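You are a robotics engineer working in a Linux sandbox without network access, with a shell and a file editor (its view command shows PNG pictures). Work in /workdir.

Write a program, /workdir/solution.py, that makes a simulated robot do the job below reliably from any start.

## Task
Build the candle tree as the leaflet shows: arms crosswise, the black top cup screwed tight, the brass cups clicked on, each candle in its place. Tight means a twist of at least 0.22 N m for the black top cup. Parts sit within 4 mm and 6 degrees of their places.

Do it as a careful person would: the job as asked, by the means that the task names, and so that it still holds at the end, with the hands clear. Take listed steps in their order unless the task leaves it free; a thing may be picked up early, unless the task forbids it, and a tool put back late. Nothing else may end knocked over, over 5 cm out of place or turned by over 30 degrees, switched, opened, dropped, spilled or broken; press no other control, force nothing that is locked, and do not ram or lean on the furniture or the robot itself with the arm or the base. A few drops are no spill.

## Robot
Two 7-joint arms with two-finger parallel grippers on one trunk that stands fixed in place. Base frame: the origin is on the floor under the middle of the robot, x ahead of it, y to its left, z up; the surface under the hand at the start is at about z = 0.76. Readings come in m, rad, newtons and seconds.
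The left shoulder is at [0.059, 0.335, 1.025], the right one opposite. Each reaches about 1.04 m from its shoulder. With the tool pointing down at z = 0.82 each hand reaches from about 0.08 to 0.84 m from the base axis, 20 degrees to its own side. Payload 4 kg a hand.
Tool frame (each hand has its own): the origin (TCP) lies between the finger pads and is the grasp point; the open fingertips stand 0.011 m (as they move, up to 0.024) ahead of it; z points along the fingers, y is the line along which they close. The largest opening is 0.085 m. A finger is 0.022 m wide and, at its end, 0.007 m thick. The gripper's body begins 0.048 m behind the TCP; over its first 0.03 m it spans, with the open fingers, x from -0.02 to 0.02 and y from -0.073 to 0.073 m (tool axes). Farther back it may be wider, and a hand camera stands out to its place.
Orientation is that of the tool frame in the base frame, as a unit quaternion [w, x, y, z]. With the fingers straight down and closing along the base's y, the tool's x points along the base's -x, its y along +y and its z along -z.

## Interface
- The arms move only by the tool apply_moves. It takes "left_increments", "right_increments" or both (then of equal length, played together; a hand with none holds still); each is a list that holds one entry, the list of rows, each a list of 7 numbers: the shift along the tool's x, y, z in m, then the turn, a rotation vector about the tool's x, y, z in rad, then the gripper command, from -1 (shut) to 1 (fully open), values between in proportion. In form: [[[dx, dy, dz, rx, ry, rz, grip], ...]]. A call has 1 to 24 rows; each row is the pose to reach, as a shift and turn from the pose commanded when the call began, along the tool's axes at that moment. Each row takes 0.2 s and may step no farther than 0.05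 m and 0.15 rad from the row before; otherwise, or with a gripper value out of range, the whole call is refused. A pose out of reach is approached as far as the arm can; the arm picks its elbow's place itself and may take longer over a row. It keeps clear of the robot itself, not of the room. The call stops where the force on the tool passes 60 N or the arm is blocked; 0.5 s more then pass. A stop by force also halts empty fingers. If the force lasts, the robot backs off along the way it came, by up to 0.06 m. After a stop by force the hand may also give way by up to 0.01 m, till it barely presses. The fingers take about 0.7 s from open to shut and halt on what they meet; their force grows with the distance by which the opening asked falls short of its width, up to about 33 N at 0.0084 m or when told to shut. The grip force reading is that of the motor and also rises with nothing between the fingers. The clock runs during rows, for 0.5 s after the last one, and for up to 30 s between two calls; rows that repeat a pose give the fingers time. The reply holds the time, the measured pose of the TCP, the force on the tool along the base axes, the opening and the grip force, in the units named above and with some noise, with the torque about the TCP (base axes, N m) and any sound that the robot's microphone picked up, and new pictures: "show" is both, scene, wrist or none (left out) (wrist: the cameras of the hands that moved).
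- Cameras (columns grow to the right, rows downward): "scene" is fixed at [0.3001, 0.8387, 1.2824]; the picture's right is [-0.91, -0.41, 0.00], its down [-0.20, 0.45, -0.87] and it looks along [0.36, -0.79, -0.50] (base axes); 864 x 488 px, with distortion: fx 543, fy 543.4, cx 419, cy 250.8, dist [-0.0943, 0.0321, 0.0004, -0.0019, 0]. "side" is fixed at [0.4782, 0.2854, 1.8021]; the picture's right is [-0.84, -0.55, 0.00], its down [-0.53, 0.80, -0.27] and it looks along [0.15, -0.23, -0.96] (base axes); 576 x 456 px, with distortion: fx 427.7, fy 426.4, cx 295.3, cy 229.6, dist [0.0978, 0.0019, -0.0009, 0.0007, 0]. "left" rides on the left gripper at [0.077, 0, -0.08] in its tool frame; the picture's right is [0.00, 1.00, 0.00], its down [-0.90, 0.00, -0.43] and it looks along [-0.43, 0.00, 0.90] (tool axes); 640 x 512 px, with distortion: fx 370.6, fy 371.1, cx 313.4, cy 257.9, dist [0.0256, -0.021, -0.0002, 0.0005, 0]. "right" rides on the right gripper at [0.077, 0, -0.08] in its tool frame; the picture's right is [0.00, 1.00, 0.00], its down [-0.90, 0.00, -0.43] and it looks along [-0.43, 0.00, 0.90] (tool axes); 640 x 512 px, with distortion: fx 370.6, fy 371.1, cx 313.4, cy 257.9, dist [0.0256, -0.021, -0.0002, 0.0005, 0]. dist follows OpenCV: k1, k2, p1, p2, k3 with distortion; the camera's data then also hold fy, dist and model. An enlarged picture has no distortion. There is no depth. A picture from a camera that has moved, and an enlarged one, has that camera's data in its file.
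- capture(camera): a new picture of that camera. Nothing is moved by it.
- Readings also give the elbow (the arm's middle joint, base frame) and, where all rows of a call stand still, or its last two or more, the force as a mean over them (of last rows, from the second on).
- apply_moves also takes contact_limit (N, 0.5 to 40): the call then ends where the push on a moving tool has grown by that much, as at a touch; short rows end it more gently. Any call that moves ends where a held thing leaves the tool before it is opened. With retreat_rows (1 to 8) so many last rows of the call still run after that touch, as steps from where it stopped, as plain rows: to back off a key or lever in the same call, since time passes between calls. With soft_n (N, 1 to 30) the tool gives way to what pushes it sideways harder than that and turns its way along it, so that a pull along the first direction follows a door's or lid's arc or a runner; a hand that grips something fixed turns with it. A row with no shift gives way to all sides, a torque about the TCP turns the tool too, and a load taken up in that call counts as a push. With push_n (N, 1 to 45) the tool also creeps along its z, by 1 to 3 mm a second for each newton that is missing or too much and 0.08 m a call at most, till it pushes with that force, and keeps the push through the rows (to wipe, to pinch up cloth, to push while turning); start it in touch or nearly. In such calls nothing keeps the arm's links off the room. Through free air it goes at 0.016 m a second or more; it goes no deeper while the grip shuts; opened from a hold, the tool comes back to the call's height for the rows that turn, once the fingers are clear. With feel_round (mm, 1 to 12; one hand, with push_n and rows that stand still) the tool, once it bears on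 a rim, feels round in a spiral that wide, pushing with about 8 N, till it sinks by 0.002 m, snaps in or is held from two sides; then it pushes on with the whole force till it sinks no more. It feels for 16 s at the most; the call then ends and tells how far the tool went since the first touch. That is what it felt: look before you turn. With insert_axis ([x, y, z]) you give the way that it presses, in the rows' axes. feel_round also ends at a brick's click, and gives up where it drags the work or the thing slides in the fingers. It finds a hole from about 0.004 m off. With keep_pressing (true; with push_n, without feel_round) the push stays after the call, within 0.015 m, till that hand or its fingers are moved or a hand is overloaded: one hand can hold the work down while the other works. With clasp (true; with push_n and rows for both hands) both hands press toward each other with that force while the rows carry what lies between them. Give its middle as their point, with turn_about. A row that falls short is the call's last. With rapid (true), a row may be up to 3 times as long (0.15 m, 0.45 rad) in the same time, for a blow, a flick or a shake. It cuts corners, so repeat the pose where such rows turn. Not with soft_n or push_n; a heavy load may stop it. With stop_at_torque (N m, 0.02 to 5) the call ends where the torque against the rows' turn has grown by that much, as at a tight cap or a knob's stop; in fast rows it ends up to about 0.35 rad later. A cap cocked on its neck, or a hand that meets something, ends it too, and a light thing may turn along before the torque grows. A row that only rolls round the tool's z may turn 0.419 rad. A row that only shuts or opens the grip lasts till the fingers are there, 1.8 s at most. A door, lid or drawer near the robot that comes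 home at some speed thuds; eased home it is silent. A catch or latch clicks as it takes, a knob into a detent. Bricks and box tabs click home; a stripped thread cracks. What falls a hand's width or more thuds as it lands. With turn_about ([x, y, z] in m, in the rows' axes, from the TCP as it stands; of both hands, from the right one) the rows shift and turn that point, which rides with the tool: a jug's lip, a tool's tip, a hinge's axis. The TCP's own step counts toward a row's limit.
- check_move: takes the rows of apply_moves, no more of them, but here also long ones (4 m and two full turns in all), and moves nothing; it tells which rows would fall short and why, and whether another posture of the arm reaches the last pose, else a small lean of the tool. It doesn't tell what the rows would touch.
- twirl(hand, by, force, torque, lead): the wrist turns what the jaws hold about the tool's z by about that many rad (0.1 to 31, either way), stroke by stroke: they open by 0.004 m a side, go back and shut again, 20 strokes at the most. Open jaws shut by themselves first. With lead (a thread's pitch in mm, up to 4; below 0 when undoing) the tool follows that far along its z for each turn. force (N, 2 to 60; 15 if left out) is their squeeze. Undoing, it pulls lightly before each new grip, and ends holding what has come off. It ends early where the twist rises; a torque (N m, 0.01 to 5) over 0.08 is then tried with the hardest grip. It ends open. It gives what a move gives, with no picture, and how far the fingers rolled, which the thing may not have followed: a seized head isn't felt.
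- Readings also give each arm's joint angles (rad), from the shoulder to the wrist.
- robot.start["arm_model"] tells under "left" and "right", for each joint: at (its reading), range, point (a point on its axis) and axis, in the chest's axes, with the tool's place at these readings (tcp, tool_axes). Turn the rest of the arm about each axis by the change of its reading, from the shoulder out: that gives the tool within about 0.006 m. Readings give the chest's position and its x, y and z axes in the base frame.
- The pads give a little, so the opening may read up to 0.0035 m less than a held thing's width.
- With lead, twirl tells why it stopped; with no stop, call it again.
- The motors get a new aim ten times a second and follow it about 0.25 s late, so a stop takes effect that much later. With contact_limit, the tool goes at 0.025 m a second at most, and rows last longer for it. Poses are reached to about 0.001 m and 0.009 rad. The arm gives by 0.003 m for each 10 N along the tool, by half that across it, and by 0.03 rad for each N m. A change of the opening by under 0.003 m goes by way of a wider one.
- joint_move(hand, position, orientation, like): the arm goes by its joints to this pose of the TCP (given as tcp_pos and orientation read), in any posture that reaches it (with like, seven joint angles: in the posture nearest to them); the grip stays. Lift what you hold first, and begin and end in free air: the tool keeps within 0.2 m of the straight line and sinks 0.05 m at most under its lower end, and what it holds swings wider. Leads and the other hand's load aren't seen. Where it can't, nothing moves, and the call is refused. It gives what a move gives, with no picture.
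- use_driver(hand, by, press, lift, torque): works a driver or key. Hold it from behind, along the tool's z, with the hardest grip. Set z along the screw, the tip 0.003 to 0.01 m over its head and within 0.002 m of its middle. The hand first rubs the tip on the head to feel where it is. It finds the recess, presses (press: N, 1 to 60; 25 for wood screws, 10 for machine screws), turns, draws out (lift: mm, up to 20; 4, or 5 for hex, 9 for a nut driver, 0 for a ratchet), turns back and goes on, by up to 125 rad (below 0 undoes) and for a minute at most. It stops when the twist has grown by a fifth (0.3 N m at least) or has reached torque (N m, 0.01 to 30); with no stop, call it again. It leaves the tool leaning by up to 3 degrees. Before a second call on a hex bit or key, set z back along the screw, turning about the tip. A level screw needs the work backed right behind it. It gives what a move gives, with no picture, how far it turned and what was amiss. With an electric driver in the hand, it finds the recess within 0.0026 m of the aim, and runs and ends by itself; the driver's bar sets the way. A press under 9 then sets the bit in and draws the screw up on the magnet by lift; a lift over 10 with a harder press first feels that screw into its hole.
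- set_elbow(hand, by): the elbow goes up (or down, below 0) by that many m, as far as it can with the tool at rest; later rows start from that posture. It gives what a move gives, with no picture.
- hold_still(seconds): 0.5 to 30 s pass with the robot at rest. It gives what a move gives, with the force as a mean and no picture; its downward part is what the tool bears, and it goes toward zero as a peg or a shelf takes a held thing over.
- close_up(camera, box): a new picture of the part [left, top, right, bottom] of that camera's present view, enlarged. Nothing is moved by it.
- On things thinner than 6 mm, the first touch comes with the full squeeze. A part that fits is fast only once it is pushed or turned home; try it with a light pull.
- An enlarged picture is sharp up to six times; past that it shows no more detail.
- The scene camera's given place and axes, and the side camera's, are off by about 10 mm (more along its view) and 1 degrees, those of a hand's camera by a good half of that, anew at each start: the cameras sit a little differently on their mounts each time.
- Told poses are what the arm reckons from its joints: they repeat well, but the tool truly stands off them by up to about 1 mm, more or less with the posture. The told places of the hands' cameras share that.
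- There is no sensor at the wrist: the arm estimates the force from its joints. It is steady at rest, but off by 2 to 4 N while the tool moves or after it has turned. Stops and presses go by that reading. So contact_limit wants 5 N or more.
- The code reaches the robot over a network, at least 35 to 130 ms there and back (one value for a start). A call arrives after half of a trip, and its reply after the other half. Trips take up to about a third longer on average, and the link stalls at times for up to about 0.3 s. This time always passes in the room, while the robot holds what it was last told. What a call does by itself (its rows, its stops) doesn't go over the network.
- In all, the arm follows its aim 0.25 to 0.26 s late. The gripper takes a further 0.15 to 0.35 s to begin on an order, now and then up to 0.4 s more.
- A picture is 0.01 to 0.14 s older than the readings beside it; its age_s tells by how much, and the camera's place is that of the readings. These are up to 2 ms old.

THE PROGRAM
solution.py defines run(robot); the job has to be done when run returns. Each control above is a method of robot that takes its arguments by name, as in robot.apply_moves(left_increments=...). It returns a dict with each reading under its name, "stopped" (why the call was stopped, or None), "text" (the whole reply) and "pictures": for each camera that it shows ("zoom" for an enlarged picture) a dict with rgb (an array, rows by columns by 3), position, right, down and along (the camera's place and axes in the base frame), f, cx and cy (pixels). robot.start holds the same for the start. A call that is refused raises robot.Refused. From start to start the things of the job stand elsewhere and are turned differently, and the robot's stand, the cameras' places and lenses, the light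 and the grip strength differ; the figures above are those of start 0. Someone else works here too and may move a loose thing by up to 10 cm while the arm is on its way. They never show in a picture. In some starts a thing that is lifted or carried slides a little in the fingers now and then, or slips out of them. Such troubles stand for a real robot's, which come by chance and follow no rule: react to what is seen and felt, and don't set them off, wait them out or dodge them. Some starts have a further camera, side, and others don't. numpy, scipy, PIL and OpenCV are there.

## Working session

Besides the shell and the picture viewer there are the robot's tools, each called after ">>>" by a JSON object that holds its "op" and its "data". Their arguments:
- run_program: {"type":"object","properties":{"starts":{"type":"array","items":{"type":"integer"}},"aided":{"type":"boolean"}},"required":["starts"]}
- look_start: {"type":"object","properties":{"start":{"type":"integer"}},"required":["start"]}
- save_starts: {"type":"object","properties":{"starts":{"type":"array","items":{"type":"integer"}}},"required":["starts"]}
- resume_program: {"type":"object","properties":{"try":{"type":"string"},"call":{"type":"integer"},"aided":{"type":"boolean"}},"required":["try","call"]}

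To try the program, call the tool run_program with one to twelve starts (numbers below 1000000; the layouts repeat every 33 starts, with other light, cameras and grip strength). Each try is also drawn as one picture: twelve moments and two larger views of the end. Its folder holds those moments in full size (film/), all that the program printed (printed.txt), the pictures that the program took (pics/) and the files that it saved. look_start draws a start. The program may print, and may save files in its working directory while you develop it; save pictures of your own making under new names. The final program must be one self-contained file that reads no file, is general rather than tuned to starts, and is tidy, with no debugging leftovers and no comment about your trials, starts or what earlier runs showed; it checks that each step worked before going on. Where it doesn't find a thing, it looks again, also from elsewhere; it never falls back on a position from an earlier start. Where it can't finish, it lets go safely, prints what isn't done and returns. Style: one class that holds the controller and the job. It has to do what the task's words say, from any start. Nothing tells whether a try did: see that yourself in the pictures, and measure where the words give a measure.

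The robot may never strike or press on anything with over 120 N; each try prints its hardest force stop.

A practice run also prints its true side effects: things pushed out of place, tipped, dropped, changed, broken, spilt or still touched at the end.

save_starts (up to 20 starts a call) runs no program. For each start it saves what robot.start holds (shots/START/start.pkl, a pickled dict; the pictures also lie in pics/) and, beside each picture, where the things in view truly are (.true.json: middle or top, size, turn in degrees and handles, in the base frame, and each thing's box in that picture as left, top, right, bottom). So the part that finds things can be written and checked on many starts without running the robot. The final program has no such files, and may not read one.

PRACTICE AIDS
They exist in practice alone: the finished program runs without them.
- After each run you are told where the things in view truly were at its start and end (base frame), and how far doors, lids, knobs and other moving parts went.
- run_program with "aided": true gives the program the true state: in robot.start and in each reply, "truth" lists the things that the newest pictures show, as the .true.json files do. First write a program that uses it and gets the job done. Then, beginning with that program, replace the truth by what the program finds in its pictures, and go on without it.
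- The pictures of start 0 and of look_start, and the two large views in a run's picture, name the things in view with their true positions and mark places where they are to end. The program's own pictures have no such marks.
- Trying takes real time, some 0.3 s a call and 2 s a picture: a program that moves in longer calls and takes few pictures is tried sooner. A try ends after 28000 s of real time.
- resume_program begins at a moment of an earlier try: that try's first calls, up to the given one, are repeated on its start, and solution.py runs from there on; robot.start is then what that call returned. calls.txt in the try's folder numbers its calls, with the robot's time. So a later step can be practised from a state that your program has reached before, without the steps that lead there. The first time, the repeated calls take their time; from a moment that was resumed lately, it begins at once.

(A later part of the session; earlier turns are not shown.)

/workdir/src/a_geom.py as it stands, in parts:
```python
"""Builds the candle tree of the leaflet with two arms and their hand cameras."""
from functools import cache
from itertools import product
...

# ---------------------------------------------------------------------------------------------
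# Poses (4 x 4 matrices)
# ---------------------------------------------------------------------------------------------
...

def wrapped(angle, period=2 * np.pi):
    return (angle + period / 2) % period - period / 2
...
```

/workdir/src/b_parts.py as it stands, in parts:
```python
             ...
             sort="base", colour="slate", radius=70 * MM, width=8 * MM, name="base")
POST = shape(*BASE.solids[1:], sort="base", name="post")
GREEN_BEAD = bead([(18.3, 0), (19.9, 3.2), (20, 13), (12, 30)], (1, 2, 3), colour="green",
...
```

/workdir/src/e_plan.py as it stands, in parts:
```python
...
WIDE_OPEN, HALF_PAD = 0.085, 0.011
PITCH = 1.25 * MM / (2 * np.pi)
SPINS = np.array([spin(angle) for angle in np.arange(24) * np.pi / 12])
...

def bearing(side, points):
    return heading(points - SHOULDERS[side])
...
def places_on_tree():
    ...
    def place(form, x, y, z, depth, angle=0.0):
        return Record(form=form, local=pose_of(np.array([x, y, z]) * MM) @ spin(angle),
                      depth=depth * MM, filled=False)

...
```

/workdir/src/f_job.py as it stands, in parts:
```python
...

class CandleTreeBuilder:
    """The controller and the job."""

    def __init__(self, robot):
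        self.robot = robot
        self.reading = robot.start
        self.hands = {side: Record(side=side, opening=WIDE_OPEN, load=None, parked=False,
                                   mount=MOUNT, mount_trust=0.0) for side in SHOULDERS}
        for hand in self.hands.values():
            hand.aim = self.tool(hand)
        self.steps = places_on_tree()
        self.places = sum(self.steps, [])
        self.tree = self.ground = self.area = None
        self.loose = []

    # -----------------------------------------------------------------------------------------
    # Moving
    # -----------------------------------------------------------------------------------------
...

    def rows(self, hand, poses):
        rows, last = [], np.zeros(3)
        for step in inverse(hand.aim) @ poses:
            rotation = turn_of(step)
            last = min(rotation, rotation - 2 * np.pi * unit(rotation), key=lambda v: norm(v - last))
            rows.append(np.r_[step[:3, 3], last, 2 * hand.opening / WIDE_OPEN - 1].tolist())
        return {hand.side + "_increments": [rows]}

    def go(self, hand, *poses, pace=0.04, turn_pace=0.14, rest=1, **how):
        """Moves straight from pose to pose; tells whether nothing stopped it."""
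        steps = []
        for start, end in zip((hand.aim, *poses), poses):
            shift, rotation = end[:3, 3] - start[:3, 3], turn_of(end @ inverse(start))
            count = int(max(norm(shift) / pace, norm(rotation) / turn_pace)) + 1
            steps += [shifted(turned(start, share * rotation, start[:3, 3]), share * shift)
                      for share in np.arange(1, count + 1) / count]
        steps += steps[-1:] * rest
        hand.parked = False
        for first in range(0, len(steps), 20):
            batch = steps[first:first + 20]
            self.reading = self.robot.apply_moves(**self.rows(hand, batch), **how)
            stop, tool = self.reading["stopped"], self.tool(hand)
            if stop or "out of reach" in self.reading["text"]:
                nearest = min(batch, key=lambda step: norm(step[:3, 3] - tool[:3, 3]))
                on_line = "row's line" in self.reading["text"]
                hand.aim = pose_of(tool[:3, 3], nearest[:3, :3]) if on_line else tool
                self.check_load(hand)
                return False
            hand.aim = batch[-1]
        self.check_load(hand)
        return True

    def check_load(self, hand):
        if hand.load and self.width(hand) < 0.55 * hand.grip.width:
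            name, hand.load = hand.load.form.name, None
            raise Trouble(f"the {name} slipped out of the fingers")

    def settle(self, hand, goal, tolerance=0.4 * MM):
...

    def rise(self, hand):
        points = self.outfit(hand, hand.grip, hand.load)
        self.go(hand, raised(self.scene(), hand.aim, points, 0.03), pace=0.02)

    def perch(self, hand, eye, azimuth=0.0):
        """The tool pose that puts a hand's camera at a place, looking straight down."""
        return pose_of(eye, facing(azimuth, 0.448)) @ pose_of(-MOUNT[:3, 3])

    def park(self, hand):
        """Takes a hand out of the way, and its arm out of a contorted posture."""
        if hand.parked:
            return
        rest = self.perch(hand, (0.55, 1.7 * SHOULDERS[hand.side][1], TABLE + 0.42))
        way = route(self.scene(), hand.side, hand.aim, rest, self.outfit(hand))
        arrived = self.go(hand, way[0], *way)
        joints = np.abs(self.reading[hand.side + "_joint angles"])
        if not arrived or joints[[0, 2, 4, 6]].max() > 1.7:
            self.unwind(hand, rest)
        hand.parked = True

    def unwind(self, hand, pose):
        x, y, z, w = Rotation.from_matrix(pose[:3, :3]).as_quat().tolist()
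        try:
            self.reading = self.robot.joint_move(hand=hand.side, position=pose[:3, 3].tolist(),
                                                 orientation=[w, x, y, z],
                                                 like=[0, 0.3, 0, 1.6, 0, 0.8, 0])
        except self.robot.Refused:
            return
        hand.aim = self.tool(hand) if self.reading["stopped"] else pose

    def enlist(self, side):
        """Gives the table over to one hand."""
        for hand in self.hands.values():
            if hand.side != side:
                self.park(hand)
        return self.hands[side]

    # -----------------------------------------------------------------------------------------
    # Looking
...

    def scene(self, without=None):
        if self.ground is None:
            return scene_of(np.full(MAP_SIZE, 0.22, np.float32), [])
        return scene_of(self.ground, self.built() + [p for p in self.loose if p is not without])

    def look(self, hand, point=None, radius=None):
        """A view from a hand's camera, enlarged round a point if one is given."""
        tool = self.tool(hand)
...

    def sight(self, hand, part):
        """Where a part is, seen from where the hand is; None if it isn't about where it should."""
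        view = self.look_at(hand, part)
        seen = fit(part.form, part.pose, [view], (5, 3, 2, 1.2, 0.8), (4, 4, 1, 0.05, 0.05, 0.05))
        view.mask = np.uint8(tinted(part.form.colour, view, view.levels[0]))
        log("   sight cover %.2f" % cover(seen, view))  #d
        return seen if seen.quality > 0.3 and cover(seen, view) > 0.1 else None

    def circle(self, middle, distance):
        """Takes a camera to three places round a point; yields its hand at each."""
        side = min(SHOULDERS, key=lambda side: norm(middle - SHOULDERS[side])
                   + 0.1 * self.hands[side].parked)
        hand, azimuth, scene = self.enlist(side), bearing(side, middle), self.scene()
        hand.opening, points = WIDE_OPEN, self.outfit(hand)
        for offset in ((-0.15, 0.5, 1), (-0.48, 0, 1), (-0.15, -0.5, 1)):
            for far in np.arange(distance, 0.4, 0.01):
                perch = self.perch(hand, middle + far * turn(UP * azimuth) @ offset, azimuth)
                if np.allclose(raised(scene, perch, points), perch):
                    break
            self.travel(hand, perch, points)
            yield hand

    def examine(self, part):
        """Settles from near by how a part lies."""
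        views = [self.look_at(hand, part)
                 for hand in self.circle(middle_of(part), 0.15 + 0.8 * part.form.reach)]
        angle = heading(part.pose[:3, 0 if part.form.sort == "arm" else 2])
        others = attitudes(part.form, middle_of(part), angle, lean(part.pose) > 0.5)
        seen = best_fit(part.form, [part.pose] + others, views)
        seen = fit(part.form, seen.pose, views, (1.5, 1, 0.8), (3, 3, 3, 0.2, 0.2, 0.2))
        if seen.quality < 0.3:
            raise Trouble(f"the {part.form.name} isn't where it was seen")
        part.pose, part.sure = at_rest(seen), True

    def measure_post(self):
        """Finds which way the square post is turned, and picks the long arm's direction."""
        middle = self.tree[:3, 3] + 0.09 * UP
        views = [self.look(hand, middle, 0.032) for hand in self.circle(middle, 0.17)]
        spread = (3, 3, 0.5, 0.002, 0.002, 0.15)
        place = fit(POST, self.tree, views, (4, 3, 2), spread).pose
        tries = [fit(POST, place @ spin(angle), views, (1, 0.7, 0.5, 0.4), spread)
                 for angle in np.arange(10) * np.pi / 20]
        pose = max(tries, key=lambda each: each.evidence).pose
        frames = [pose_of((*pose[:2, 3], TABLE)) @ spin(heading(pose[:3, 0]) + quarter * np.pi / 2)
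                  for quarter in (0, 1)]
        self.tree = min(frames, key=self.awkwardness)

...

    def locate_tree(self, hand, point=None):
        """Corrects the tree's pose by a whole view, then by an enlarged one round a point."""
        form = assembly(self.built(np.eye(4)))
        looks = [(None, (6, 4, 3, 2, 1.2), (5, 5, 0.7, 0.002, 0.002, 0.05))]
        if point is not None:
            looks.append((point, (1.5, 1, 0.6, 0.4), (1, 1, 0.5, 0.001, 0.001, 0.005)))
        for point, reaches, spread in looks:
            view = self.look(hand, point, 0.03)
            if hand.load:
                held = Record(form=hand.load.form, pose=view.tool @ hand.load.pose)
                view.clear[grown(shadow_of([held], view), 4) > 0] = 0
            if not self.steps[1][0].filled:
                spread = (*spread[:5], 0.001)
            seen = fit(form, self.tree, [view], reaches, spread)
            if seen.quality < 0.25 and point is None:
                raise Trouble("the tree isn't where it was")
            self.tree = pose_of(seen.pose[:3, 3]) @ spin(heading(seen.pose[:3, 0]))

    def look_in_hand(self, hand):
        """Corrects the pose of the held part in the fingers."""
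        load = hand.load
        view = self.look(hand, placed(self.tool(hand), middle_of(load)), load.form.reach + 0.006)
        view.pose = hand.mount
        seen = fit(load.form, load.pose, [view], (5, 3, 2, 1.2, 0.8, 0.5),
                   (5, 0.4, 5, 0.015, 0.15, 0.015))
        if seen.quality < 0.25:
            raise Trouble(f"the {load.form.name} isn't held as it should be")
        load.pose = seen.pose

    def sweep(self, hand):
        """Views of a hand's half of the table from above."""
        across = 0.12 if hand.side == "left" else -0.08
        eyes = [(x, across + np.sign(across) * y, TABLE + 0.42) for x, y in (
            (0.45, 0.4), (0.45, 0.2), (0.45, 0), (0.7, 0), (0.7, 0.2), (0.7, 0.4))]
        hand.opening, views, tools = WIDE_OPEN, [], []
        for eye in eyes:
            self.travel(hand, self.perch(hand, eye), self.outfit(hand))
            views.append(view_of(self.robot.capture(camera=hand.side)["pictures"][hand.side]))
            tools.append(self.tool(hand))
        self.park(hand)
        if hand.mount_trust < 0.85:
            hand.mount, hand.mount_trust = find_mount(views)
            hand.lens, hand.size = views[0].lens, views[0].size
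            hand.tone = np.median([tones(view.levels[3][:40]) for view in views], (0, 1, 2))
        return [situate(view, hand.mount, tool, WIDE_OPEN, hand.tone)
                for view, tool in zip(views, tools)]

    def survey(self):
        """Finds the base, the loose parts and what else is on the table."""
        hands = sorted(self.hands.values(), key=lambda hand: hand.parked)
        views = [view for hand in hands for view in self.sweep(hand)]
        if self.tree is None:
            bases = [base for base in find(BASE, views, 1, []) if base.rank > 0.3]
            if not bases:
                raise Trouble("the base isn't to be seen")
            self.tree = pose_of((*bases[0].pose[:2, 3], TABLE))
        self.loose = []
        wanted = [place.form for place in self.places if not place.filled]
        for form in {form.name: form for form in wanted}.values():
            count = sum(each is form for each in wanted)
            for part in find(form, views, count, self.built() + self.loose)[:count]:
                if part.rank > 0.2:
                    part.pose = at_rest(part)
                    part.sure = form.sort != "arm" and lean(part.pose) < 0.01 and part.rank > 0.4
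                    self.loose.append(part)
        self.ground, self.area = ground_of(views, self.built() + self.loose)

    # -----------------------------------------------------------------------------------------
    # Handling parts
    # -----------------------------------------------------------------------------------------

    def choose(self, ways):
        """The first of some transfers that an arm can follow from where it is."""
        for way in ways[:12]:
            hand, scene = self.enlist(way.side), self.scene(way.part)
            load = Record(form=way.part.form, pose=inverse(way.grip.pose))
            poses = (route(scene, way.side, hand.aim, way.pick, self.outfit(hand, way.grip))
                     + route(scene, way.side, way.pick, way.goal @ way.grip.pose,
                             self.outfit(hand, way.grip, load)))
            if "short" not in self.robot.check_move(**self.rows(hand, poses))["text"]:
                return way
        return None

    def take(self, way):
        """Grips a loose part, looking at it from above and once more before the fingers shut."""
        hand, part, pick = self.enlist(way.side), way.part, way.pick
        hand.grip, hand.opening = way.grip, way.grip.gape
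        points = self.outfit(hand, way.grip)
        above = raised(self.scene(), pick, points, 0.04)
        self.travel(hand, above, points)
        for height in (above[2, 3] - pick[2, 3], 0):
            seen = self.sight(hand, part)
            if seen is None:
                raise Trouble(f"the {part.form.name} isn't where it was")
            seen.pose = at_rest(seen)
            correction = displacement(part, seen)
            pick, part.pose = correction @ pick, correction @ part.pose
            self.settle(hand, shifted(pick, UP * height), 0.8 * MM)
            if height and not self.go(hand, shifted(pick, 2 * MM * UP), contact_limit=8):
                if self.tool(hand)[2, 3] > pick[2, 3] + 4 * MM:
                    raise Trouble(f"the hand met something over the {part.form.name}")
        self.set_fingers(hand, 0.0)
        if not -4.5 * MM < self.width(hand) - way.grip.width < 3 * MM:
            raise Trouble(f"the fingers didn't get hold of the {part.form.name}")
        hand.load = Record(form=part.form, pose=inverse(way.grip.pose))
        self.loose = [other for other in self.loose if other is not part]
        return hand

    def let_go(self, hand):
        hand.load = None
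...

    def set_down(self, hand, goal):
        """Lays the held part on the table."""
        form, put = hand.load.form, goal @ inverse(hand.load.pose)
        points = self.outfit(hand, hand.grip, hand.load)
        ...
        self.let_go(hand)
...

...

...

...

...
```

View /workdir/runs/023_start3/film.png

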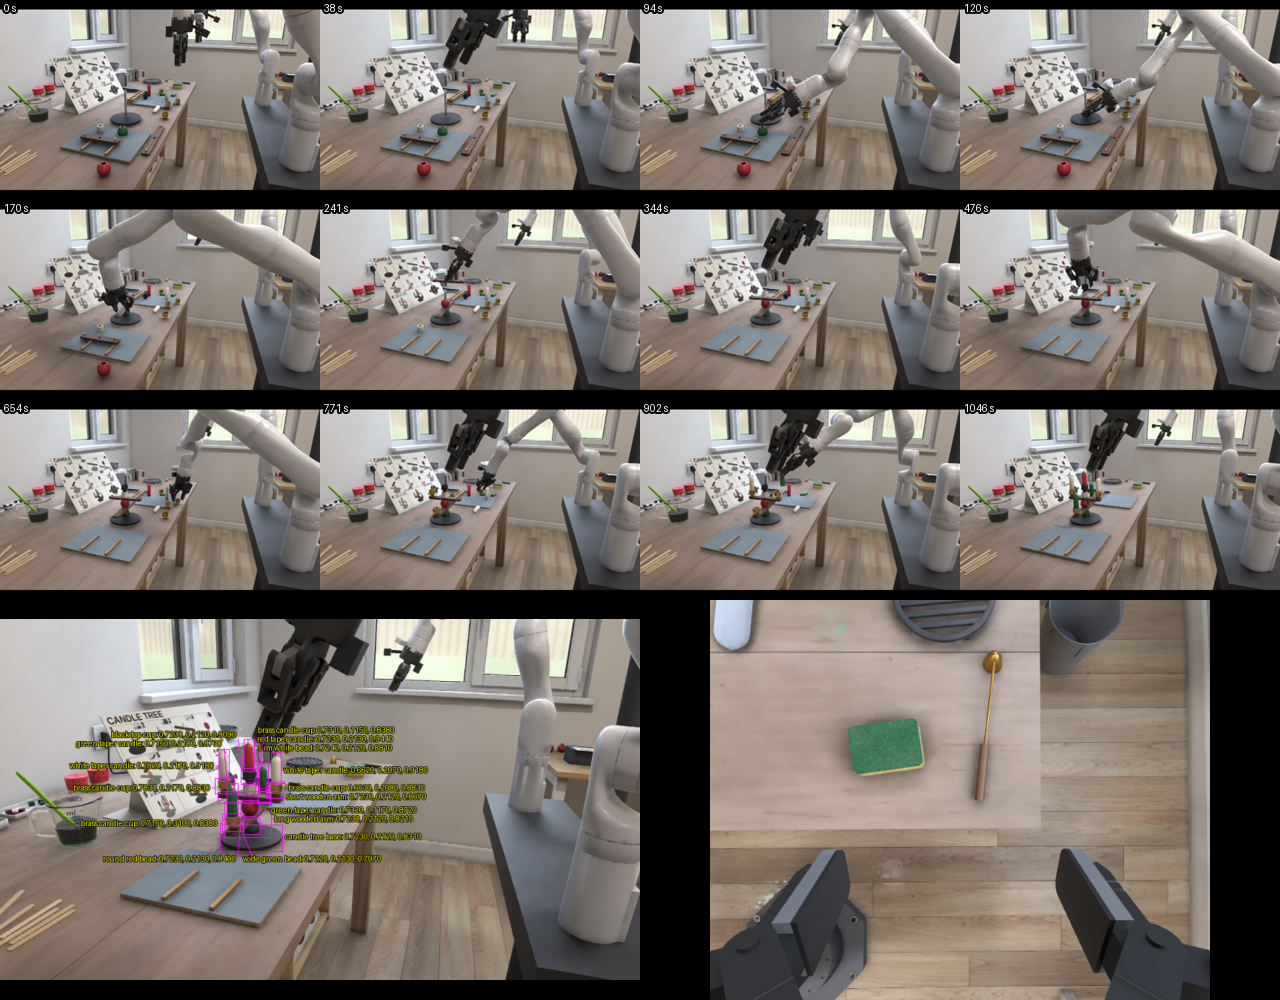

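```bash
cd /workdir && cp -r src src_v1 && cat > /tmp/e1.py <<'E'
import sys; sys.path.insert(0,'tools')
from sub import *
J='src/f_job.py'
sub('src/a_geom.py','from functools import cache','from contextlib import suppress\nfrom functools import cache')
sub('src/b_parts.py','sort="base", name="post")','sort="base", radius=20 * MM, name="post")')
sub('src/c_vision.py','''# ---------------------------------------------------------------------------------------------
# Finding the parts on the table''','''def refit(part, view, spread):
    """Fits a part from several first guesses, since its rings are easily taken for each other."""
    tries = [fit(part.form, part.pose, [view], (5, 3, 2, 1.2, 0.8, 0.6), spread)]
    for nudge in ((0, 0, 0), (0, 2, 0), (0, -2, 0), (0, 0, 4), (0, 0, -4)):
        guess = shifted(part.pose, view.pose[:3, :3] @ nudge * MM)
        tries.append(fit(part.form, guess, [view], (1.5, 1.2, 0.8, 0.6), spread, part.pose))
    return max(tries, key=lambda each: each.evidence)


# ---------------------------------------------------------------------------------------------
# Finding the parts on the table''')
sub('src/e_plan.py','depth=depth * MM, filled=False)','depth=depth * MM, filled=False, done=False, turned=0.0, setbacks=0)')
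redef('src/e_plan.py','''
def best_stroke(scene, form, seat):
    """The arm, grip, first azimuth and angle of the longest easy turn of a cup on the tree."""
    found = []
    for grip in grips(form, True):
        costs = rated(scene, pose_of(seat) @ SPINS @ grip.pose, grip)
        for (side, cost), first in product(zip(SHOULDERS, costs), range(len(SPINS))):
            worst = np.maximum.accumulate(cost[first - np.arange(17)])
            found += [(grip.cost + worst[count] + 12 / count, side, grip, first, count)
                      for count in range(1, len(worst))]
    _, side, grip, first, count = min(found, key=lambda each: each[0])
    return side, grip, first * np.pi / 12, count * np.pi / 12
''')
sub('src/e_plan.py','''def bearing(side, points):''','''def perch(eye, azimuth=0.0):
    """The tool pose that puts a hand's camera at a place, looking straight down."""
    return pose_of(eye, facing(azimuth, 0.448)) @ pose_of(-MOUNT[:3, 3])


def bearing(side, points):''','PITCH = 1.25 * MM / (2 * np.pi)','PITCH, THREAD = 1.25 * MM / (2 * np.pi), 5 * MM')
s=open(J).read()
s=s.replace('self.perch(hand, ','perch(')
open(J,'w').write(s)
sub(J,'''class CandleTreeBuilder:''','''class OutOfReach(Trouble):
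    """An arm stopped short of its aim without meeting anything."""


class CandleTreeBuilder:''')
redef(J,'''
    def __init__(self, robot):
        self.robot = robot
        self.reading = robot.start
        self.hands = {side: Record(side=side, opening=WIDE_OPEN, grip=None, load=None, parked=False,
                                   mount=MOUNT, mount_trust=0.0) for side in SHOULDERS}
        for hand in self.hands.values():
            hand.aim = self.tool(hand)
        self.steps = places_on_tree()
        self.places = sum(self.steps, [])
        self.tree = self.ground = self.area = None
        self.loose, self.doubted = [], []
        self.surveys = 0
''','''
    def rows(self, hand, poses):
        rows, last = [], np.zeros(3)
        for step in inverse(hand.aim) @ poses:
            short = turn_of(step)
            last = min(short, short - 2 * np.pi * unit(short), key=lambda each: norm(each - last))
            rows.append(np.r_[step[:3, 3], last, 2 * hand.opening / WIDE_OPEN - 1].tolist())
        return {hand.side + "_increments": [rows]}
''','''
    def go(self, hand, *poses, pace=0.04, turn_pace=0.14, rest=1, **how):
        """Moves straight from pose to pose; tells whether nothing stopped it."""
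        steps = []
        for start, end in zip((hand.aim, *poses), poses):
            shift, rotation = end[:3, 3] - start[:3, 3], turn_of(end @ inverse(start))
            count = int(max(norm(shift) / pace, norm(rotation) / turn_pace)) + 1
            steps += [shifted(turned(start, share * rotation, start[:3, 3]), share * shift)
                      for share in np.arange(1, count + 1) / count]
        steps += steps[-1:] * rest
        hand.parked = False
        for batch in np.array_split(steps, -(-len(steps) // 22)):
            self.reading = self.robot.apply_moves(**self.rows(hand, batch), **how)
            text, tool = self.reading["text"], self.tool(hand)
            lags = norm(batch[:, :3, 3] - tool[:3, 3])
            halted = self.reading["stopped"] or "out of reach" in text or lags[-1] > 0.018
            if "row's line" in text:
                hand.aim = pose_of(tool[:3, 3], batch[lags.argmin(), :3, :3])
            else:
                hand.aim = tool if halted or "push_n" in how else batch[-1]
            if hand.load:
                hand.load.clicked |= "snap" in text
                if self.width(hand) < 0.55 * hand.grip.width:
                    name, hand.load = hand.load.form.name, None
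                    raise Trouble(f"the {name} slipped out of the fingers")
            if halted:
                return False
        return True
''','check_load:\n','''
    def settle(self, hand, goal, tolerance):
        """Goes to a pose nearby and corrects what the arm lags behind its aim."""
        self.go(hand, goal)
        for _ in range(4):
            tool = self.tool(hand)
            if norm((goal[:3, 3] - tool[:3, 3]) * (1, 1, 0.5)) < tolerance:
                break
            lag = turn(0.3 * turn_of(tool @ inverse(goal)))
            hand.aim = pose_of(0.7 * tool[:3, 3] + 0.3 * goal[:3, 3], lag @ goal[:3, :3])
            self.go(hand, goal, rest=0)
        if norm(goal[:3, 3] - self.tool(hand)[:3, 3]) > 3 * MM:
            raise Trouble(f"the {hand.side} hand didn't get to its aim")
''','''
    def outfit(self, grip=None, load=None):
        """Points on a hand and on what it holds, in the tool's frame."""
        points = np.vstack(hand_skin(grip.gape, grip.width) if grip else hand_skin(WIDE_OPEN, 0.0))
        return np.r_[points, placed(load.pose, load.form.skin[::5])] if load else points
''','''
    def travel(self, hand, goal):
        """Takes a hand to a pose, over all that stands in the way."""
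        way = route(self.scene(), hand.side, hand.aim, goal, self.outfit(hand.grip, hand.load))
        if not self.go(hand, way[0], *way, rest=2):
            if "out of reach" in self.reading["text"]:
                raise OutOfReach(f"the {hand.side} arm came to its limits")
            raise Trouble(f"the {hand.side} hand was held up on its way")
''','''
    def rise(self, hand):
        """Lifts a hand clear of everything; with a load, only so long as that comes freely."""
        guard = {"contact_limit": 12} if hand.load else {}
        return self.go(hand, self.over(hand, hand.aim, 0.03), pace=0.02, **guard)
''','''
perch:
    def over(self, hand, pose, least=0.0):
        """The lowest pose over another at which a hand is clear of everything."""
        return raised(self.scene(), pose, self.outfit(hand.grip, hand.load), least)

    def contorted(self, hand, limit):
        joints = np.abs(self.reading[hand.side + "_joint angles"])
        return max(joints[0], joints[2], joints[4] - 0.5, joints[6] - 0.5) > limit
''','''
    def park(self, hand):
        """Takes a hand out of the way, and its arm out of a contorted posture."""
        if hand.parked:
            return
        rest = perch((0.55, 1.7 * SHOULDERS[hand.side][1], TABLE + 0.42))
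        with suppress(OutOfReach):
            self.travel(hand, rest)
        if self.contorted(hand, 1.2) or not np.allclose(hand.aim, rest):
            if hand.aim[2, 3] < rest[2, 3] - 0.01:
                self.go(hand, shifted(hand.aim, UP * (rest[2, 3] - hand.aim[2, 3])))
            x, y, z, w = Rotation.from_matrix(rest[:3, :3]).as_quat().tolist()
            with suppress(self.robot.Refused):
                self.reading = self.robot.joint_move(
                    hand=hand.side, position=rest[:3, 3].tolist(), orientation=[w, x, y, z],
                    like=[0, 0.3, 0, 1.6, 0, 0.8, 0])
                hand.aim = self.tool(hand) if self.reading["stopped"] else rest
        if not np.allclose(hand.aim, rest, atol=0.1):
            raise Trouble(f"the {hand.side} hand didn't get out of the way")
        hand.parked = True
''','unwind:\n','''
    def enlist(self, side):
        """Gives the table over to one hand."""
        for hand in self.hands.values():
            if hand.side != side or self.contorted(hand, 2.0):
                self.park(hand)
        return self.hands[side]
''','''
    def scene(self, without=None):
        if self.ground is None:
            return scene_of(np.full(MAP_SIZE, 0.22, np.float32), [])
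        others = [part for part in self.loose if part is not without]
        return scene_of(self.ground, self.built() + others)
''','''
    def sight(self, hand, part):
        """Where a part is, seen from where the hand is; None if it isn't about where it should."""
        view = self.look_at(hand, part)
        seen = refit(part, view, (4, 4, 1, 0.05, 0.05, 0.05))
        view.mask = np.uint8(tinted(part.form.colour, view, view.levels[0]))
        log("   sight cover %.2f" % cover(seen, view))  #d
        shows = seen.quality > 0.7 or seen.quality > 0.3 and cover(seen, view) > 0.1
        return seen if shows else None
''','''
    def circle(self, middle, distance):
        """Takes a camera to three places round a point; yields its hand at each."""
        side = min(SHOULDERS, key=lambda side: abs(norm(middle - SHOULDERS[side]) - 0.58)
                   + 0.1 * self.hands[side].parked)
        hand, azimuth, scene = self.enlist(side), bearing(side, middle), self.scene()
        hand.opening, hand.grip = WIDE_OPEN, None
        for offset in ((-0.15, 0.5, 1), (-0.48, 0, 1), (-0.15, -0.5, 1)):
            eyes = middle + np.arange(distance, 0.4, 0.01)[:, None] * (turn(UP * azimuth) @ offset)
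            poses = np.array([raised(scene, perch(eye, azimuth), self.outfit()) for eye in eyes])
            costs = np.minimum(strain(side, poses), 3) + 10 * poses[:, 2, 3] - eyes[:, 2]
            with suppress(OutOfReach):
                self.travel(hand, poses[costs.argmin()])
            yield hand
''','''
    def examine(self, part):
        """Settles from near by how a part lies."""
        views = [self.look_at(hand, part)
                 for hand in self.circle(middle_of(part), 0.15 + 0.8 * part.form.reach)]
        angle = heading(part.pose[:3, 0 if part.form.sort == "arm" else 2])
        others = attitudes(part.form, middle_of(part), angle, lean(part.pose) > 0.5)
        seen = best_fit(part.form, [part.pose] + others, views)
        seen = fit(part.form, seen.pose, views, (1.5, 1, 0.8), (3, 3, 3, 0.2, 0.2, 0.2))
        if seen.quality < 0.3:
            self.miss(part)
        part.pose, part.sure = at_rest(seen), True

    def miss(self, part):
        self.doubted.append(part)
        raise Trouble(f"the {part.form.name} isn't where it was seen")

    def in_place(self, place):
        """Whether a part shows at its place on the tree, from at least two of three sides."""
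        part = Record(form=place.form, pose=self.tree @ place.local)
        return sum(bool(self.sight(hand, part)) for hand in self.circle(middle_of(part), 0.17)) > 1
''','''
    def locate_tree(self, hand, point=None):
        """Corrects the tree's pose by a whole view, then by an enlarged one round a point."""
        form = assembly(self.built(np.eye(4), [place for place in self.places if place.done]))
        looks = [(None, (6, 4, 3, 2, 1.2), (5, 5, 0.4, 0.002, 0.002, 0.05))]
        if point is not None:
            looks.append((point, (1.5, 1, 0.6, 0.4), (1, 1, 0.3, 0.001, 0.001, 0.005)))
        self.tree = on_table(self.tree)
        for point, reaches, spread in looks:
            view = self.look(hand, point, 0.03)
            if hand.load:
                held = Record(form=hand.load.form, pose=view.tool @ hand.load.pose)
                view.clear[grown(shadow_of([held], view), 4) > 0] = 0
            if not self.has_arms():
                spread = (*spread[:5], 0.001)
            angles = (0, -0.1, -0.2, -0.3) if self.has_arms() and point is None else (0,)
            tries = [fit(form, self.tree @ spin(angle), [view], reaches, spread) for angle in angles]
            seen = max(tries, key=lambda each: each.evidence)
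            note("locate_tree", self.tree, seen, view)  #d
            if seen.quality < 0.25 and point is None:
                raise Trouble("the tree isn't where it was")
            if seen.quality >= 0.25:
                self.tree = pose_of(seen.pose[:3, 3]) @ spin(heading(seen.pose[:3, 0]))

    def has_arms(self):
        return any(place.filled and place.form.sort == "arm" for place in self.places)
''','''
    def look_in_hand(self, hand):
        """Corrects the pose of the held part, which may have slid or swivelled in the fingers."""
        load, spread = hand.load, (5, 0.4, 5, 0.015, 0.15, 0.015)
        view = self.look(hand, placed(self.tool(hand), middle_of(load)), load.form.reach + 0.008)
        view.pose = hand.mount
        seen = refit(load, view, spread)
        if seen.quality < 0.5:
            for angle, shift in product((0, 0.3, -0.3, 0.6, -0.6), (0, 0.008, -0.008)):
                guess = shifted(turned(load.pose, (0, angle, 0), 0.012 * UP), (shift, 0, shift))
                other = fit(load.form, guess, [view], (6, 5, 3, 2, 1.2, 0.8, 0.6), spread)
                seen = other if other.evidence > seen.evidence + 10 else seen
        note("look_in_hand", load.pose, seen, view)  #d
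        if seen.quality < 0.2:
            raise Trouble(f"the {load.form.name} isn't held as it should be")
        load.pose = seen.pose
''','''
    def sweep(self, hand):
        """Views of a hand's half of the table from above, each time from other places."""
        ahead, aside = ((0, 0), (0.04, 0.09), (-0.03, -0.09))[self.surveys % 3]
        outward = np.sign(SHOULDERS[hand.side][1])
        hand.opening, hand.grip, views, tools = WIDE_OPEN, None, [], []
        for x, y in ((0.45, 0.5), (0.45, 0.3), (0.45, 0.1), (0.7, 0.1), (0.7, 0.3), (0.7, 0.5)):
            with suppress(OutOfReach):
                self.travel(hand, perch((x + ahead, 0.02 + outward * y + aside, TABLE + 0.42)))
            views.append(view_of(self.robot.capture(camera=hand.side)["pictures"][hand.side]))
            tools.append(self.tool(hand))
        self.park(hand)
        if hand.mount_trust < 0.85:
            hand.mount, hand.mount_trust = find_mount(views)
            hand.lens, hand.size = views[0].lens, views[0].size
            hand.tone = np.median([tones(view.levels[3][:40]) for view in views], (0, 1, 2))
        return [situate(view, hand.mount, tool, WIDE_OPEN, hand.tone)
                for view, tool in zip(views, tools)]

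    def find_tree(self, views):
        """Finds the base anew, and by its arms how it is turned."""
        poses = [on_table(base.pose) for base in find(BASE, views, 1, [])[:1] if base.rank > 0.15]
        if self.has_arms():
            form, yaw = assembly(self.built(np.eye(4))), heading(self.tree[:3, 0])
            poses = [self.tree] + [pose @ spin(yaw + angle) for pose in poses
                                   for angle in np.arange(-1.5, 1.6, 0.15)]
            tries = [fit(form, pose, best_views(views, Record(form=BASE, pose=pose), 3),
                         (8, 5, 3, 1.5), (8, 8, 0.4, 0.002, 0.002, 0.1)) for pose in poses]
            poses = [on_table(max(tries, key=lambda each: each.quality).pose)]
        if not poses:
            raise Trouble("the base isn't to be seen")
        self.tree = poses[0]

    def find_loose(self, form, views, count):
        """The likeliest loose parts of a form; if some are lacking, also those on the base."""
        for foot in (BASE, POST):
            known = [Record(form=foot, pose=self.tree)] + self.built()[1:] + self.loose
            parts = [part for part in find(form, views, count, known) if part.rank > 0.2]
            if len(parts) >= count:
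                break
        for part in parts:
            doubts = sum(other.form is form and norm(middle_of(other) - middle_of(part)) < 0.01
                         for other in self.doubted)
            part.pose, part.rank = at_rest(part), part.rank * 0.4 ** doubts
            part.sure = form.sort != "arm" and lean(part.pose) < 0.01 and part.rank > 0.4
        return sorted(parts, key=lambda part: -part.rank)[:count]
''','''
    def survey(self):
        """Finds the base, the loose parts and what else is on the table."""
        views = [view for hand in self.hands.values() for view in self.sweep(hand)]
        self.surveys += 1
        self.find_tree(views)
        self.loose = []
        wanted = [place.form for place in self.places if not place.filled]
        for form in {form.name: form for form in wanted}.values():
            self.loose += self.find_loose(form, views, sum(each is form for each in wanted))
        self.ground, self.area = ground_of(views, self.built() + self.loose)
        if not self.has_arms():
            self.measure_post()
''','''
    def choose(self, ways):
        """The first of some transfers that an arm can follow from where it is."""
        ways = sorted(ways, key=lambda way: way.cost + 0.3 * self.hands[way.side].parked)[:16]
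        for way in sorted(ways, key=lambda way: way.side != ways[0].side):
            hand, scene = self.enlist(way.side), self.scene(way.part)
            load = Record(form=way.part.form, pose=inverse(way.grip.pose))
            poses = (route(scene, way.side, hand.aim, way.pick, self.outfit(way.grip))
                     + route(scene, way.side, way.pick, way.goal @ way.grip.pose,
                             self.outfit(way.grip, load)))
            if "short" not in self.robot.check_move(**self.rows(hand, poses))["text"]:
                return way
        return None
''','''
    def take(self, way):
        """Grips a loose part, looking at it from above and once more before the fingers shut."""
        hand, part, pick = self.enlist(way.side), way.part, way.pick
        hand.grip, hand.opening = way.grip, way.grip.gape
        self.travel(hand, self.over(hand, pick, 0.04))
        for height in (hand.aim[2, 3] - pick[2, 3], 0):
            seen = self.sight(hand, part) or self.miss(part)
            seen.pose = at_rest(seen)
            correction = displacement(part, seen)
            pick, part.pose = correction @ pick, correction @ part.pose
            if height:
                self.go(hand, shifted(pick, UP * height), shifted(pick, UP * MM), contact_limit=8)
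                if self.short_of(hand, pick) > 4 * MM and not self.lower(hand, pick[2, 3], 0.003):
                    raise Trouble(f"the hand met something over the {part.form.name}")
        self.settle(hand, pick, MM)
        self.shut_on(hand, part.form)
        self.loose = [other for other in self.loose if other is not part]
        return hand

    def shut_on(self, hand, form):
        self.set_fingers(hand, 0.0)
        if not -4.5 * MM < self.width(hand) - hand.grip.width < 3 * MM:
            raise Trouble(f"the fingers didn't get hold of the {form.name}")
        hand.load = Record(form=form, pose=inverse(hand.grip.pose), clicked=False)
''','''
    def set_down(self, hand, goal):
        """Lays the held part on the table."""
        self.travel(hand, self.over(hand, goal @ inverse(hand.load.pose), 0.02))
        with suppress(Trouble):
            self.look_in_hand(hand)
        part, put = Record(form=hand.load.form, pose=goal), goal @ inverse(hand.load.pose)
        self.settle(hand, shifted(put, 0.012 * UP), 1.5 * MM)
        for _ in range(2):
            if self.short_of(hand, put) > 2 * MM:
                self.lower(hand, put[2, 3] - 0.5 * MM, 0.002)
        self.let_go(hand)
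        part.pose, part.sure = at_rest(part), part.form.sort != "arm" and lean(goal) < 0.01
        self.loose.append(part)
        self.rise(hand)

    def spare_poses(self, part):
        """Yields groups of poses for a part where there is room, the upright ones first."""
        scene = self.scene(part)
        spots = free_spots(scene, self.area, part, self.tree[:3, 3])
        for lying, spot in product((False, True), spots):
            if len(poses := resting_poses(scene, part.form, spot, lying)):
                yield poses
''','''
    def set_aside(self, part):
        """Moves a loose part to where there is room; tells whether that could be done."""
        if not part.sure:
            self.examine(part)
        for goals in self.spare_poses(part):
            way = self.choose(transfers(self.scene(part), part, goals, grips(part.form, False)))
            if way:
                self.set_down(self.take(way), way.goal)
                return True
        return False

    def put_away(self, hand):
        """Frees a hand of its load: where there is room, or else right under it."""
        if self.rise(hand):
            held = Record(form=hand.load.form, pose=self.tool(hand) @ hand.load.pose)
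            for goals in self.spare_poses(held):
                puts = goals @ inverse(hand.load.pose)
                costs = strain(hand.side, puts) + crowding(self.scene(), puts, hand.grip)
                if costs.min() < np.inf:
                    with suppress(OutOfReach):
                        return self.set_down(hand, goals[costs.argmin()])
        self.lower(hand, TABLE + 0.025, 0.004)
        self.let_go(hand)
''','''
    def feel_in(self, hand):
        """Feels round for the hole, pressing lightly."""
        self.go(hand, hand.aim, rest=2, push_n=8, feel_round=2.5,
                insert_axis=(-hand.aim[2, :3]).tolist())

    def vantage(self, hand, seat, target):
        """A pose near a seat from which the held part doesn't hide the camera's target."""
        load = hand.load
        if load.form.sort == "arm":
            return self.over(hand, shifted(seat, 0.05 * seat[:3, 1]))
        back = np.cross(seat[:3, 1], UP)
        camera = Record(pose=hand.mount, lens=hand.lens)
        top_row = project(camera, placed(load.pose, load.form.edges[:, :3]))[:, 1].min()
        for distance in np.arange(0.04, 0.12, 0.015):
            pose = self.over(hand, shifted(seat, distance * back))
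            if project(camera, placed(inverse(pose), target + 0.008 * back))[1] < top_row:
                break
        return pose
''','''
    def line_up(self, hand, place, local):
        """Brings the held part just over its place; returns the tool's pose at the seat."""
        def seat(height=0.0):
            return shifted(self.tree @ local @ inverse(hand.load.pose), UP * height)

        mouth = (self.tree @ local)[:3, 3] + place.depth * UP
        with suppress(OutOfReach):
            self.travel(hand, self.vantage(hand, seat(place.depth + 0.02), mouth))
        if norm(self.tool(hand)[:3, 3] - mouth) > 0.22:
            self.travel(hand, self.over(hand, seat(place.depth + 0.02)))
        self.look_in_hand(hand)
        self.locate_tree(hand, mouth)
        self.travel(hand, seat(place.depth + 0.012))
        self.look_in_hand(hand)
        tolerance = 0.8 * MM if place.form.sort in ("bead", "candle") else 0.5 * MM
        self.settle(hand, seat(place.depth + 0.003), tolerance)
        return seat()
''','''
    def lower(self, hand, height, pace):
        """Lowers a hand to a height; tells whether it got there without bearing on anything."""
        drop = self.tool(hand)[2, 3] - height
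        return drop < 0 or self.go(hand, shifted(hand.aim, -UP * drop), pace=pace, contact_limit=7)
''','''
    def slide_on(self, hand, place, seat, feel):
        """Lowers the held part onto its place; tells whether it got far enough."""
        left = THREAD + (1.5 if feel else 2.5) * MM if place.form.sort == "cup" else 3 * MM
        entered = seat[2, 3] + max(place.depth - 0.024, 0)
        if not self.lower(hand, entered, 0.002) and self.short_of(hand, seat) > left:
            self.feel_in(hand)
        for _ in range(2):
            if self.short_of(hand, seat) > left:
                self.lower(hand, seat[2, 3], 0.005)
        return self.short_of(hand, seat) < left
''','''
    def click_on(self, hand):
        """Presses the held brass cup home by small steps, so that the tree can't tip."""
        for _ in range(10):
            if not hand.load.clicked and self.reading[hand.side + "_contact_force"][2] < 14:
                self.go(hand, shifted(hand.aim, -1.5 * MM * UP))
        self.go(hand, shifted(hand.aim, UP * self.short_of(hand, hand.aim)))
        return hand.load.clicked

    def round_cup(self, hand, place, azimuth, angle=0.0):
        """Tool poses that turn a cup on the tree clockwise from an azimuth, as its thread leads."""
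        seat = (self.tree @ place.local)[:3, 3]
        return [pose_of(seat + UP * max(THREAD - (place.turned + max(each, 0)) * PITCH, 0))
                @ spin(azimuth - each) @ hand.grip.pose
                for each in np.linspace(0, angle, int(abs(angle) / 0.135) + 2)[1:]]

    def stroke(self, hand, place, azimuth, angle):
        """Turns the top cup; tells whether it is so tight that the heavy base turns with it."""
        while angle > 0.05:
            free_run = 0.85 * THREAD / PITCH - place.turned
            piece = min(angle, free_run) if free_run > 0.4 else angle / np.ceil(angle / 0.36)
            before = heading(self.tree[:3, 0])
            self.go(hand, *self.round_cup(hand, place, azimuth, piece), stop_at_torque=0.8,
                    turn_pace=0.14 if piece > 0.4 else 0.07)
            azimuth, angle, place.turned = azimuth - piece, angle - piece, place.turned + piece
            self.locate_tree(hand)
            log("   screw", place.turned, wrapped(before - heading(self.tree[:3, 0])), truths("base", "black"))  #d
            if wrapped(before - heading(self.tree[:3, 0])) > 0.07:
                return True
        return False
''','''
screw_on:
    def fasten(self, place):
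        """Grips a cup that sits loose on the tree, and screws it tight or clicks it on."""
        others = [other for other in self.places if other.filled and other is not place]
        scene = scene_of(self.ground, self.built(places=others) + self.loose)
        side, grip, azimuth, angle = best_stroke(scene, place.form, (self.tree @ place.local)[:3, 3])
        hand = self.enlist(side)
        hand.grip, hand.opening = grip, grip.gape
        self.travel(hand, self.over(hand, *self.round_cup(hand, place, azimuth)))
        self.locate_tree(hand)
        self.go(hand, *self.round_cup(hand, place, azimuth), contact_limit=8)
        limit = max(place.turned, THREAD / PITCH) + 4 * np.pi
        while not place.done:
            self.settle(hand, *self.round_cup(hand, place, azimuth), MM)
            self.shut_on(hand, place.form)
            if place.form is TOP_CUP:
                place.done = self.stroke(hand, place, azimuth, angle)
            else:
                place.done = self.click_on(hand)
            self.let_go(hand)
            if not place.done:
                if place.form is BRASS_CUP or place.turned > limit:
                    raise Trouble(f"the {place.form.name} doesn't get fast")
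                self.go(hand, *self.round_cup(hand, place, azimuth - angle, -angle), rest=0)
        self.rise(hand)
''','''
    def mount(self, way, place):
        """Takes a part and fits it to the tree; the top cup is only started on its thread."""
        local = inverse(self.tree) @ way.goal
        hand = self.take(way)
        for attempt in range(3):
            on = self.slide_on(hand, place, self.line_up(hand, place, local), attempt > 0)
            if place.form is BRASS_CUP and (on or hand.load.clicked):
                on = self.click_on(hand)
            if on or not self.rise(hand):
                break
        if not on:
            raise Trouble(f"the {place.form.name} doesn't go on")
        if place.form is TOP_CUP:
            start, place.turned = shifted(hand.aim, -1.5 * MM * UP), 1.3
            self.go(hand, *(turned(start, -UP * angle, self.tree[:3, 3])
                            for angle in np.linspace(0, place.turned, 6)))
        self.let_go(hand)
        place.filled = True
        self.rise(hand)
        part = Record(form=place.form, pose=self.tree @ place.local)
        place.filled = bool(self.sight(hand, part)) or self.in_place(place)
        if not place.filled:
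            raise Trouble(f"the {place.form.name} didn't stay in its place")
        place.done = place.form is not TOP_CUP
''','''
advance:
    def next_place(self):
        """The place to see to now: of the first open step the farthest, unless that is stuck."""
        def urgency(place):
            return -(place.setbacks // 4), norm(placed(frame, place.local[:3, 3])[:2] - (0, -0.2))

        frame = np.eye(4) if self.tree is None else self.tree
        for step in self.steps:
            if waiting := [place for place in step if not place.done]:
                place = max(waiting, key=urgency)
                return place if place.setbacks < 8 else None
        return None

    def advance(self, place):
        """Fits or fastens the part for a place, or moves one so that this can be done."""
        if place.filled:
            return self.fasten(place)
        if place.form is LONG_ARM and any(self.set_aside(part) for part in self.shadowed()):
            place.setbacks += 0.25
            return
        parts = [part for part in self.loose if part.form is place.form]
        if not parts:
            raise Trouble(f"no {place.form.name} is to be seen")
        goals = self.tree @ place.local @ symmetries(place.form)[:len(SPINS)]
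        sweep = 5 if place.form is TOP_CUP else 0
        ways = [way for part in parts
                for way in transfers(self.scene(part), part, goals, grips(place.form, True), sweep)]
        part = min(ways, key=lambda way: way.cost).part if ways else parts[0]
        if not part.sure:
            return self.examine(part)
        if way := self.choose([way for way in ways if way.part.sure]):
            return self.mount(way, place)
        near_part = sorted(self.loose, key=lambda other: gap(other, part))[:4]
        near_tree = sorted(self.loose, key=lambda other: gap(other, self.built()[0]))[:2]
        movable = parts + near_part + near_tree if place.setbacks < 2 else near_tree + near_part
        if not any(self.set_aside(other) for other in movable):
            raise Trouble(f"there is no way to take the {place.form.name}")
        place.setbacks += 0.5

    def inspect(self):
        """Looks at the finished tree from three sides, and reopens the places of lost candles."""
        candles = self.steps[-1]
        shown = np.zeros(len(candles), bool)
        for hand in self.circle(self.tree[:3, 3] + 0.13 * UP, 0.25):
            self.locate_tree(hand)
            shown = [seen or self.sight(hand, part)
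                     for seen, part in zip(shown, self.built(places=candles)[1:])]
            if all(shown):
                return
        for place, seen in zip(candles, shown):
            place.filled = place.done = bool(seen)
        raise Trouble("a candle has left its place")
''','''
    def face_forward(self):
        """Rolls the hands so that their cameras are on the side away from the robot."""
        for hand in self.hands.values():
            wrist = -np.sign(SHOULDERS[hand.side][1]) * self.reading[hand.side + "_joint angles"][6]
            roll = wrist + wrapped(twist_of(hand.side, hand.aim) - wrist)
            self.go(hand, hand.aim @ spin(roll / 2), hand.aim @ spin(roll), rest=0)
''','''
    def back_off(self):
        """Empties the hands and takes them out of the way."""
        for hand in self.hands.values():
            if hand.load:
                self.put_away(hand)
            if hand.grip and not hand.parked:
                self.let_go(hand)
                self.rise(hand)
            self.park(hand)

    def take_stock(self, place):
        """Looks at everything anew after a setback at a place, whose part may have ended there."""
        self.back_off()
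        self.survey()
        if not place.done:
            place.filled = True
            place.filled = self.in_place(place)
            place.done = place.filled and place.form.sort != "cup"
''','''
    def build(self):
        self.face_forward()
        self.carry_on()
''','''
    def carry_on(self):
        upset = None
        while place := self.next_place():
            try:
                if self.ground is None:
                    self.survey()
                elif upset:
                    self.take_stock(upset)
                else:
                    self.advance(place)
                upset = None
                if all(place.done for place in self.places):
                    self.inspect()
            except (Trouble, self.robot.Refused) as trouble:
                print(f"Setback: {trouble}.")
                upset = upset or place
                place.setbacks += 1
        for _ in range(2):
            with suppress(Trouble, self.robot.Refused):
                self.back_off()
        undone = [place.form.name for place in self.places if not place.done]
        print("Not fitted: " + ", ".join(undone) + "." if undone else "The candle tree is built.")
''')
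# debug
D='tools/debug.py'
s=open(D).read()
a=s.index('_fit = fit'); b=s.index('def _pack')
s=s[:a]+'''def truths(*words):
    return ' '.join('%s %s y%s t%s;' % (t['name'].split()[0], mm(t['centre']).replace('.0', ''), t['yaw'], t['tilt']) for t in _S.truth if any(w in t['name'] for w in words) and t['centre'][2] > .82)
def note(who, pose, r, *views):
    form = r.form; W = views[0].tool if who == 'look_in_hand' else np.eye(4)
    log('   #%d fit %s %s q%.2f' % (_S.n, who, form.name, r.quality), 'moved', mm(middle_of(r) - placed(pose, form.middle)), np.degrees(turn_of(r.pose @ inverse(pose))).round(1), _true(form, W @ r.pose))
    cv2.imwrite('f%04d_%s.jpg' % (_S.n, who), np.hstack([_overlay(v, [(form, pose), (form, r.pose)]) for v in views]))
_fit, _refit = fit, refit
def fit(form, pose, views, *a, **k):
    r = _fit(form, pose, views, *a, **k); f = sys._getframe(1)
    if f.f_code.co_name == 'examine': note('examine', pose, r, *views)
    return r
def refit(part, view, spread):
    r = _refit(part, view, spread)
    if sys._getframe(1).f_code.co_name == 'sight': note('sight', part.pose, r, view)
    return r
'''+s[b:]
s=s.replace('import os, pickle','import os, sys, pickle').replace('l[:130]','l[:260]').replace("s, r, h, p, seat: log(' slide_on'","s, r, h, p, seat, feel: log(' slide_on'")
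s=s.replace("lambda s, r, h, seat: log(' click_on', r, mm(s.tool(h)[:3, 3] - seat[:3, 3]))","lambda s, r, h: log(' click_on', r)")
s=s.replace("p.filled = q.filled","vars(p).update(filled=q.filled, done=getattr(q, 'done', q.filled), turned=getattr(q, 'turned', 0))")
s=s.replace("n = sum(p.filled for p in s.places)","n = sum(p.done for p in s.places)")
s=s.replace("try: r = getattr(s.r, name)(**k)","t0 = time.time()\n            try: r = getattr(s.r, name)(**k); _S.real[name] = _S.real.get(name, 0) + time.time() - t0").replace("quiet=0,","real={},")
s=s.replace("if who in ('travel', 'park', 'unwind') else []), *ex)","if who in ('travel', 'park') else []), *ex)\n                _S.truth = r.get('truth') or []\n                if who == 'click_on' or who in ('lower', 'set_fingers', 'rise') and _S.cups: log('         ', truths('brass'))")
s=s.replace("if n >= STOP:","_S.cups = n >= 6\n    if n >= STOP:").replace("fits=0,","cups=0,")
s=s.replace("    log('END #%d %.0fs real %.0fs' % (_S.n, _S.t, time.time() - _S.t0))","""    if _S.truth or 'truth' in robot.start:
        robot.capture(camera='scene'); log('TRUTH', truths('cup', 'candle', 'arm', 'bead'))
    log('END #%d %.0fs real %.0fs cpu %.0fs' % (_S.n, _S.t, time.time() - _S.t0, time.process_time()), {k: int(v) for k, v in _S.real.items()})""")
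open(D,'w').write(s)
E
python /tmp/e1.py && ls runs/023_start3/state* && python tools/build.py 99 runs/023_start3/state0394.pkl && python -m pyflakes solution.py 2>&1 | head
```

```text
runs/023_start3/state0036.pkl
runs/023_start3/state0062.pkl
runs/023_start3/state0068.pkl
runs/023_start3/state0094.pkl
runs/023_start3/state0124.pkl
runs/023_start3/state0130.pkl
runs/023_start3/state0158.pkl
runs/023_start3/state0183.pkl
runs/023_start3/state0225.pkl
runs/023_start3/state0394.pkl
runs/023_start3/state0430.pkl
runs/023_start3/state0461.pkl
runs/023_start3/state0497.pkl
runs/023_start3/state0551.pkl
runs/023_start3/state0580.pkl
runs/023_start3/state0587.pkl
runs/023_start3/state0615.pkl
runs/023_start3/state0640.pkl
runs/023_start3/state0646.pkl
runs/023_start3/state0671.pkl
runs/023_start3/state0677.pkl
1778 lines
python3.13: No module named pyflakes
```

```bash
cd /workdir && cat > /tmp/e2.py <<'E'
import sys; sys.path.insert(0,'tools')
from sub import *
sub('src/a_geom.py','''def wrapped(''','''def on_table(pose):
    return pose_of((*pose[:2, 3], TABLE)) @ spin(heading(pose[:3, 0]))


def wrapped(''')
sub('src/f_job.py','''            place.filled = True
            place.filled = self''','''            place.filled = self''','''        pose = max(tries, key=lambda each: each.evidence).pose
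        frames = [pose_of((*pose[:2, 3], TABLE)) @ spin(heading(pose[:3, 0]) + quarter * np.pi / 2)
                  for quarter in (0, 1)]
        self.tree = min(frames, key=self.awkwardness)''','''        frame = on_table(max(tries, key=lambda each: each.evidence).pose)
        self.tree = min(frame, frame @ spin(np.pi / 2), key=self.awkwardness)''')
sub('tools/build.py',"compile(out,'solution.py','exec');","""import dis,builtins
code=compile(out,'solution.py','exec'); G={}; exec(code,G)
def walk(c):
    for i in dis.get_instructions(c):
        if i.opname=='LOAD_GLOBAL' and i.argval not in G and not hasattr(builtins,i.argval): print('UNDEFINED',i.argval,c.co_name)
    for k in c.co_consts:
        if hasattr(k,'co_code'): walk(k)
walk(code)
for m in set(re.findall(r'self\\.(\\w+)\\(',out)):
    if not hasattr(G['CandleTreeBuilder'],m): print('NO METHOD',m)
pass;""")
E
python /tmp/e2.py && python tools/build.py 11 runs/023_start3/state0394.pkl
```

```text
1779 lines
```

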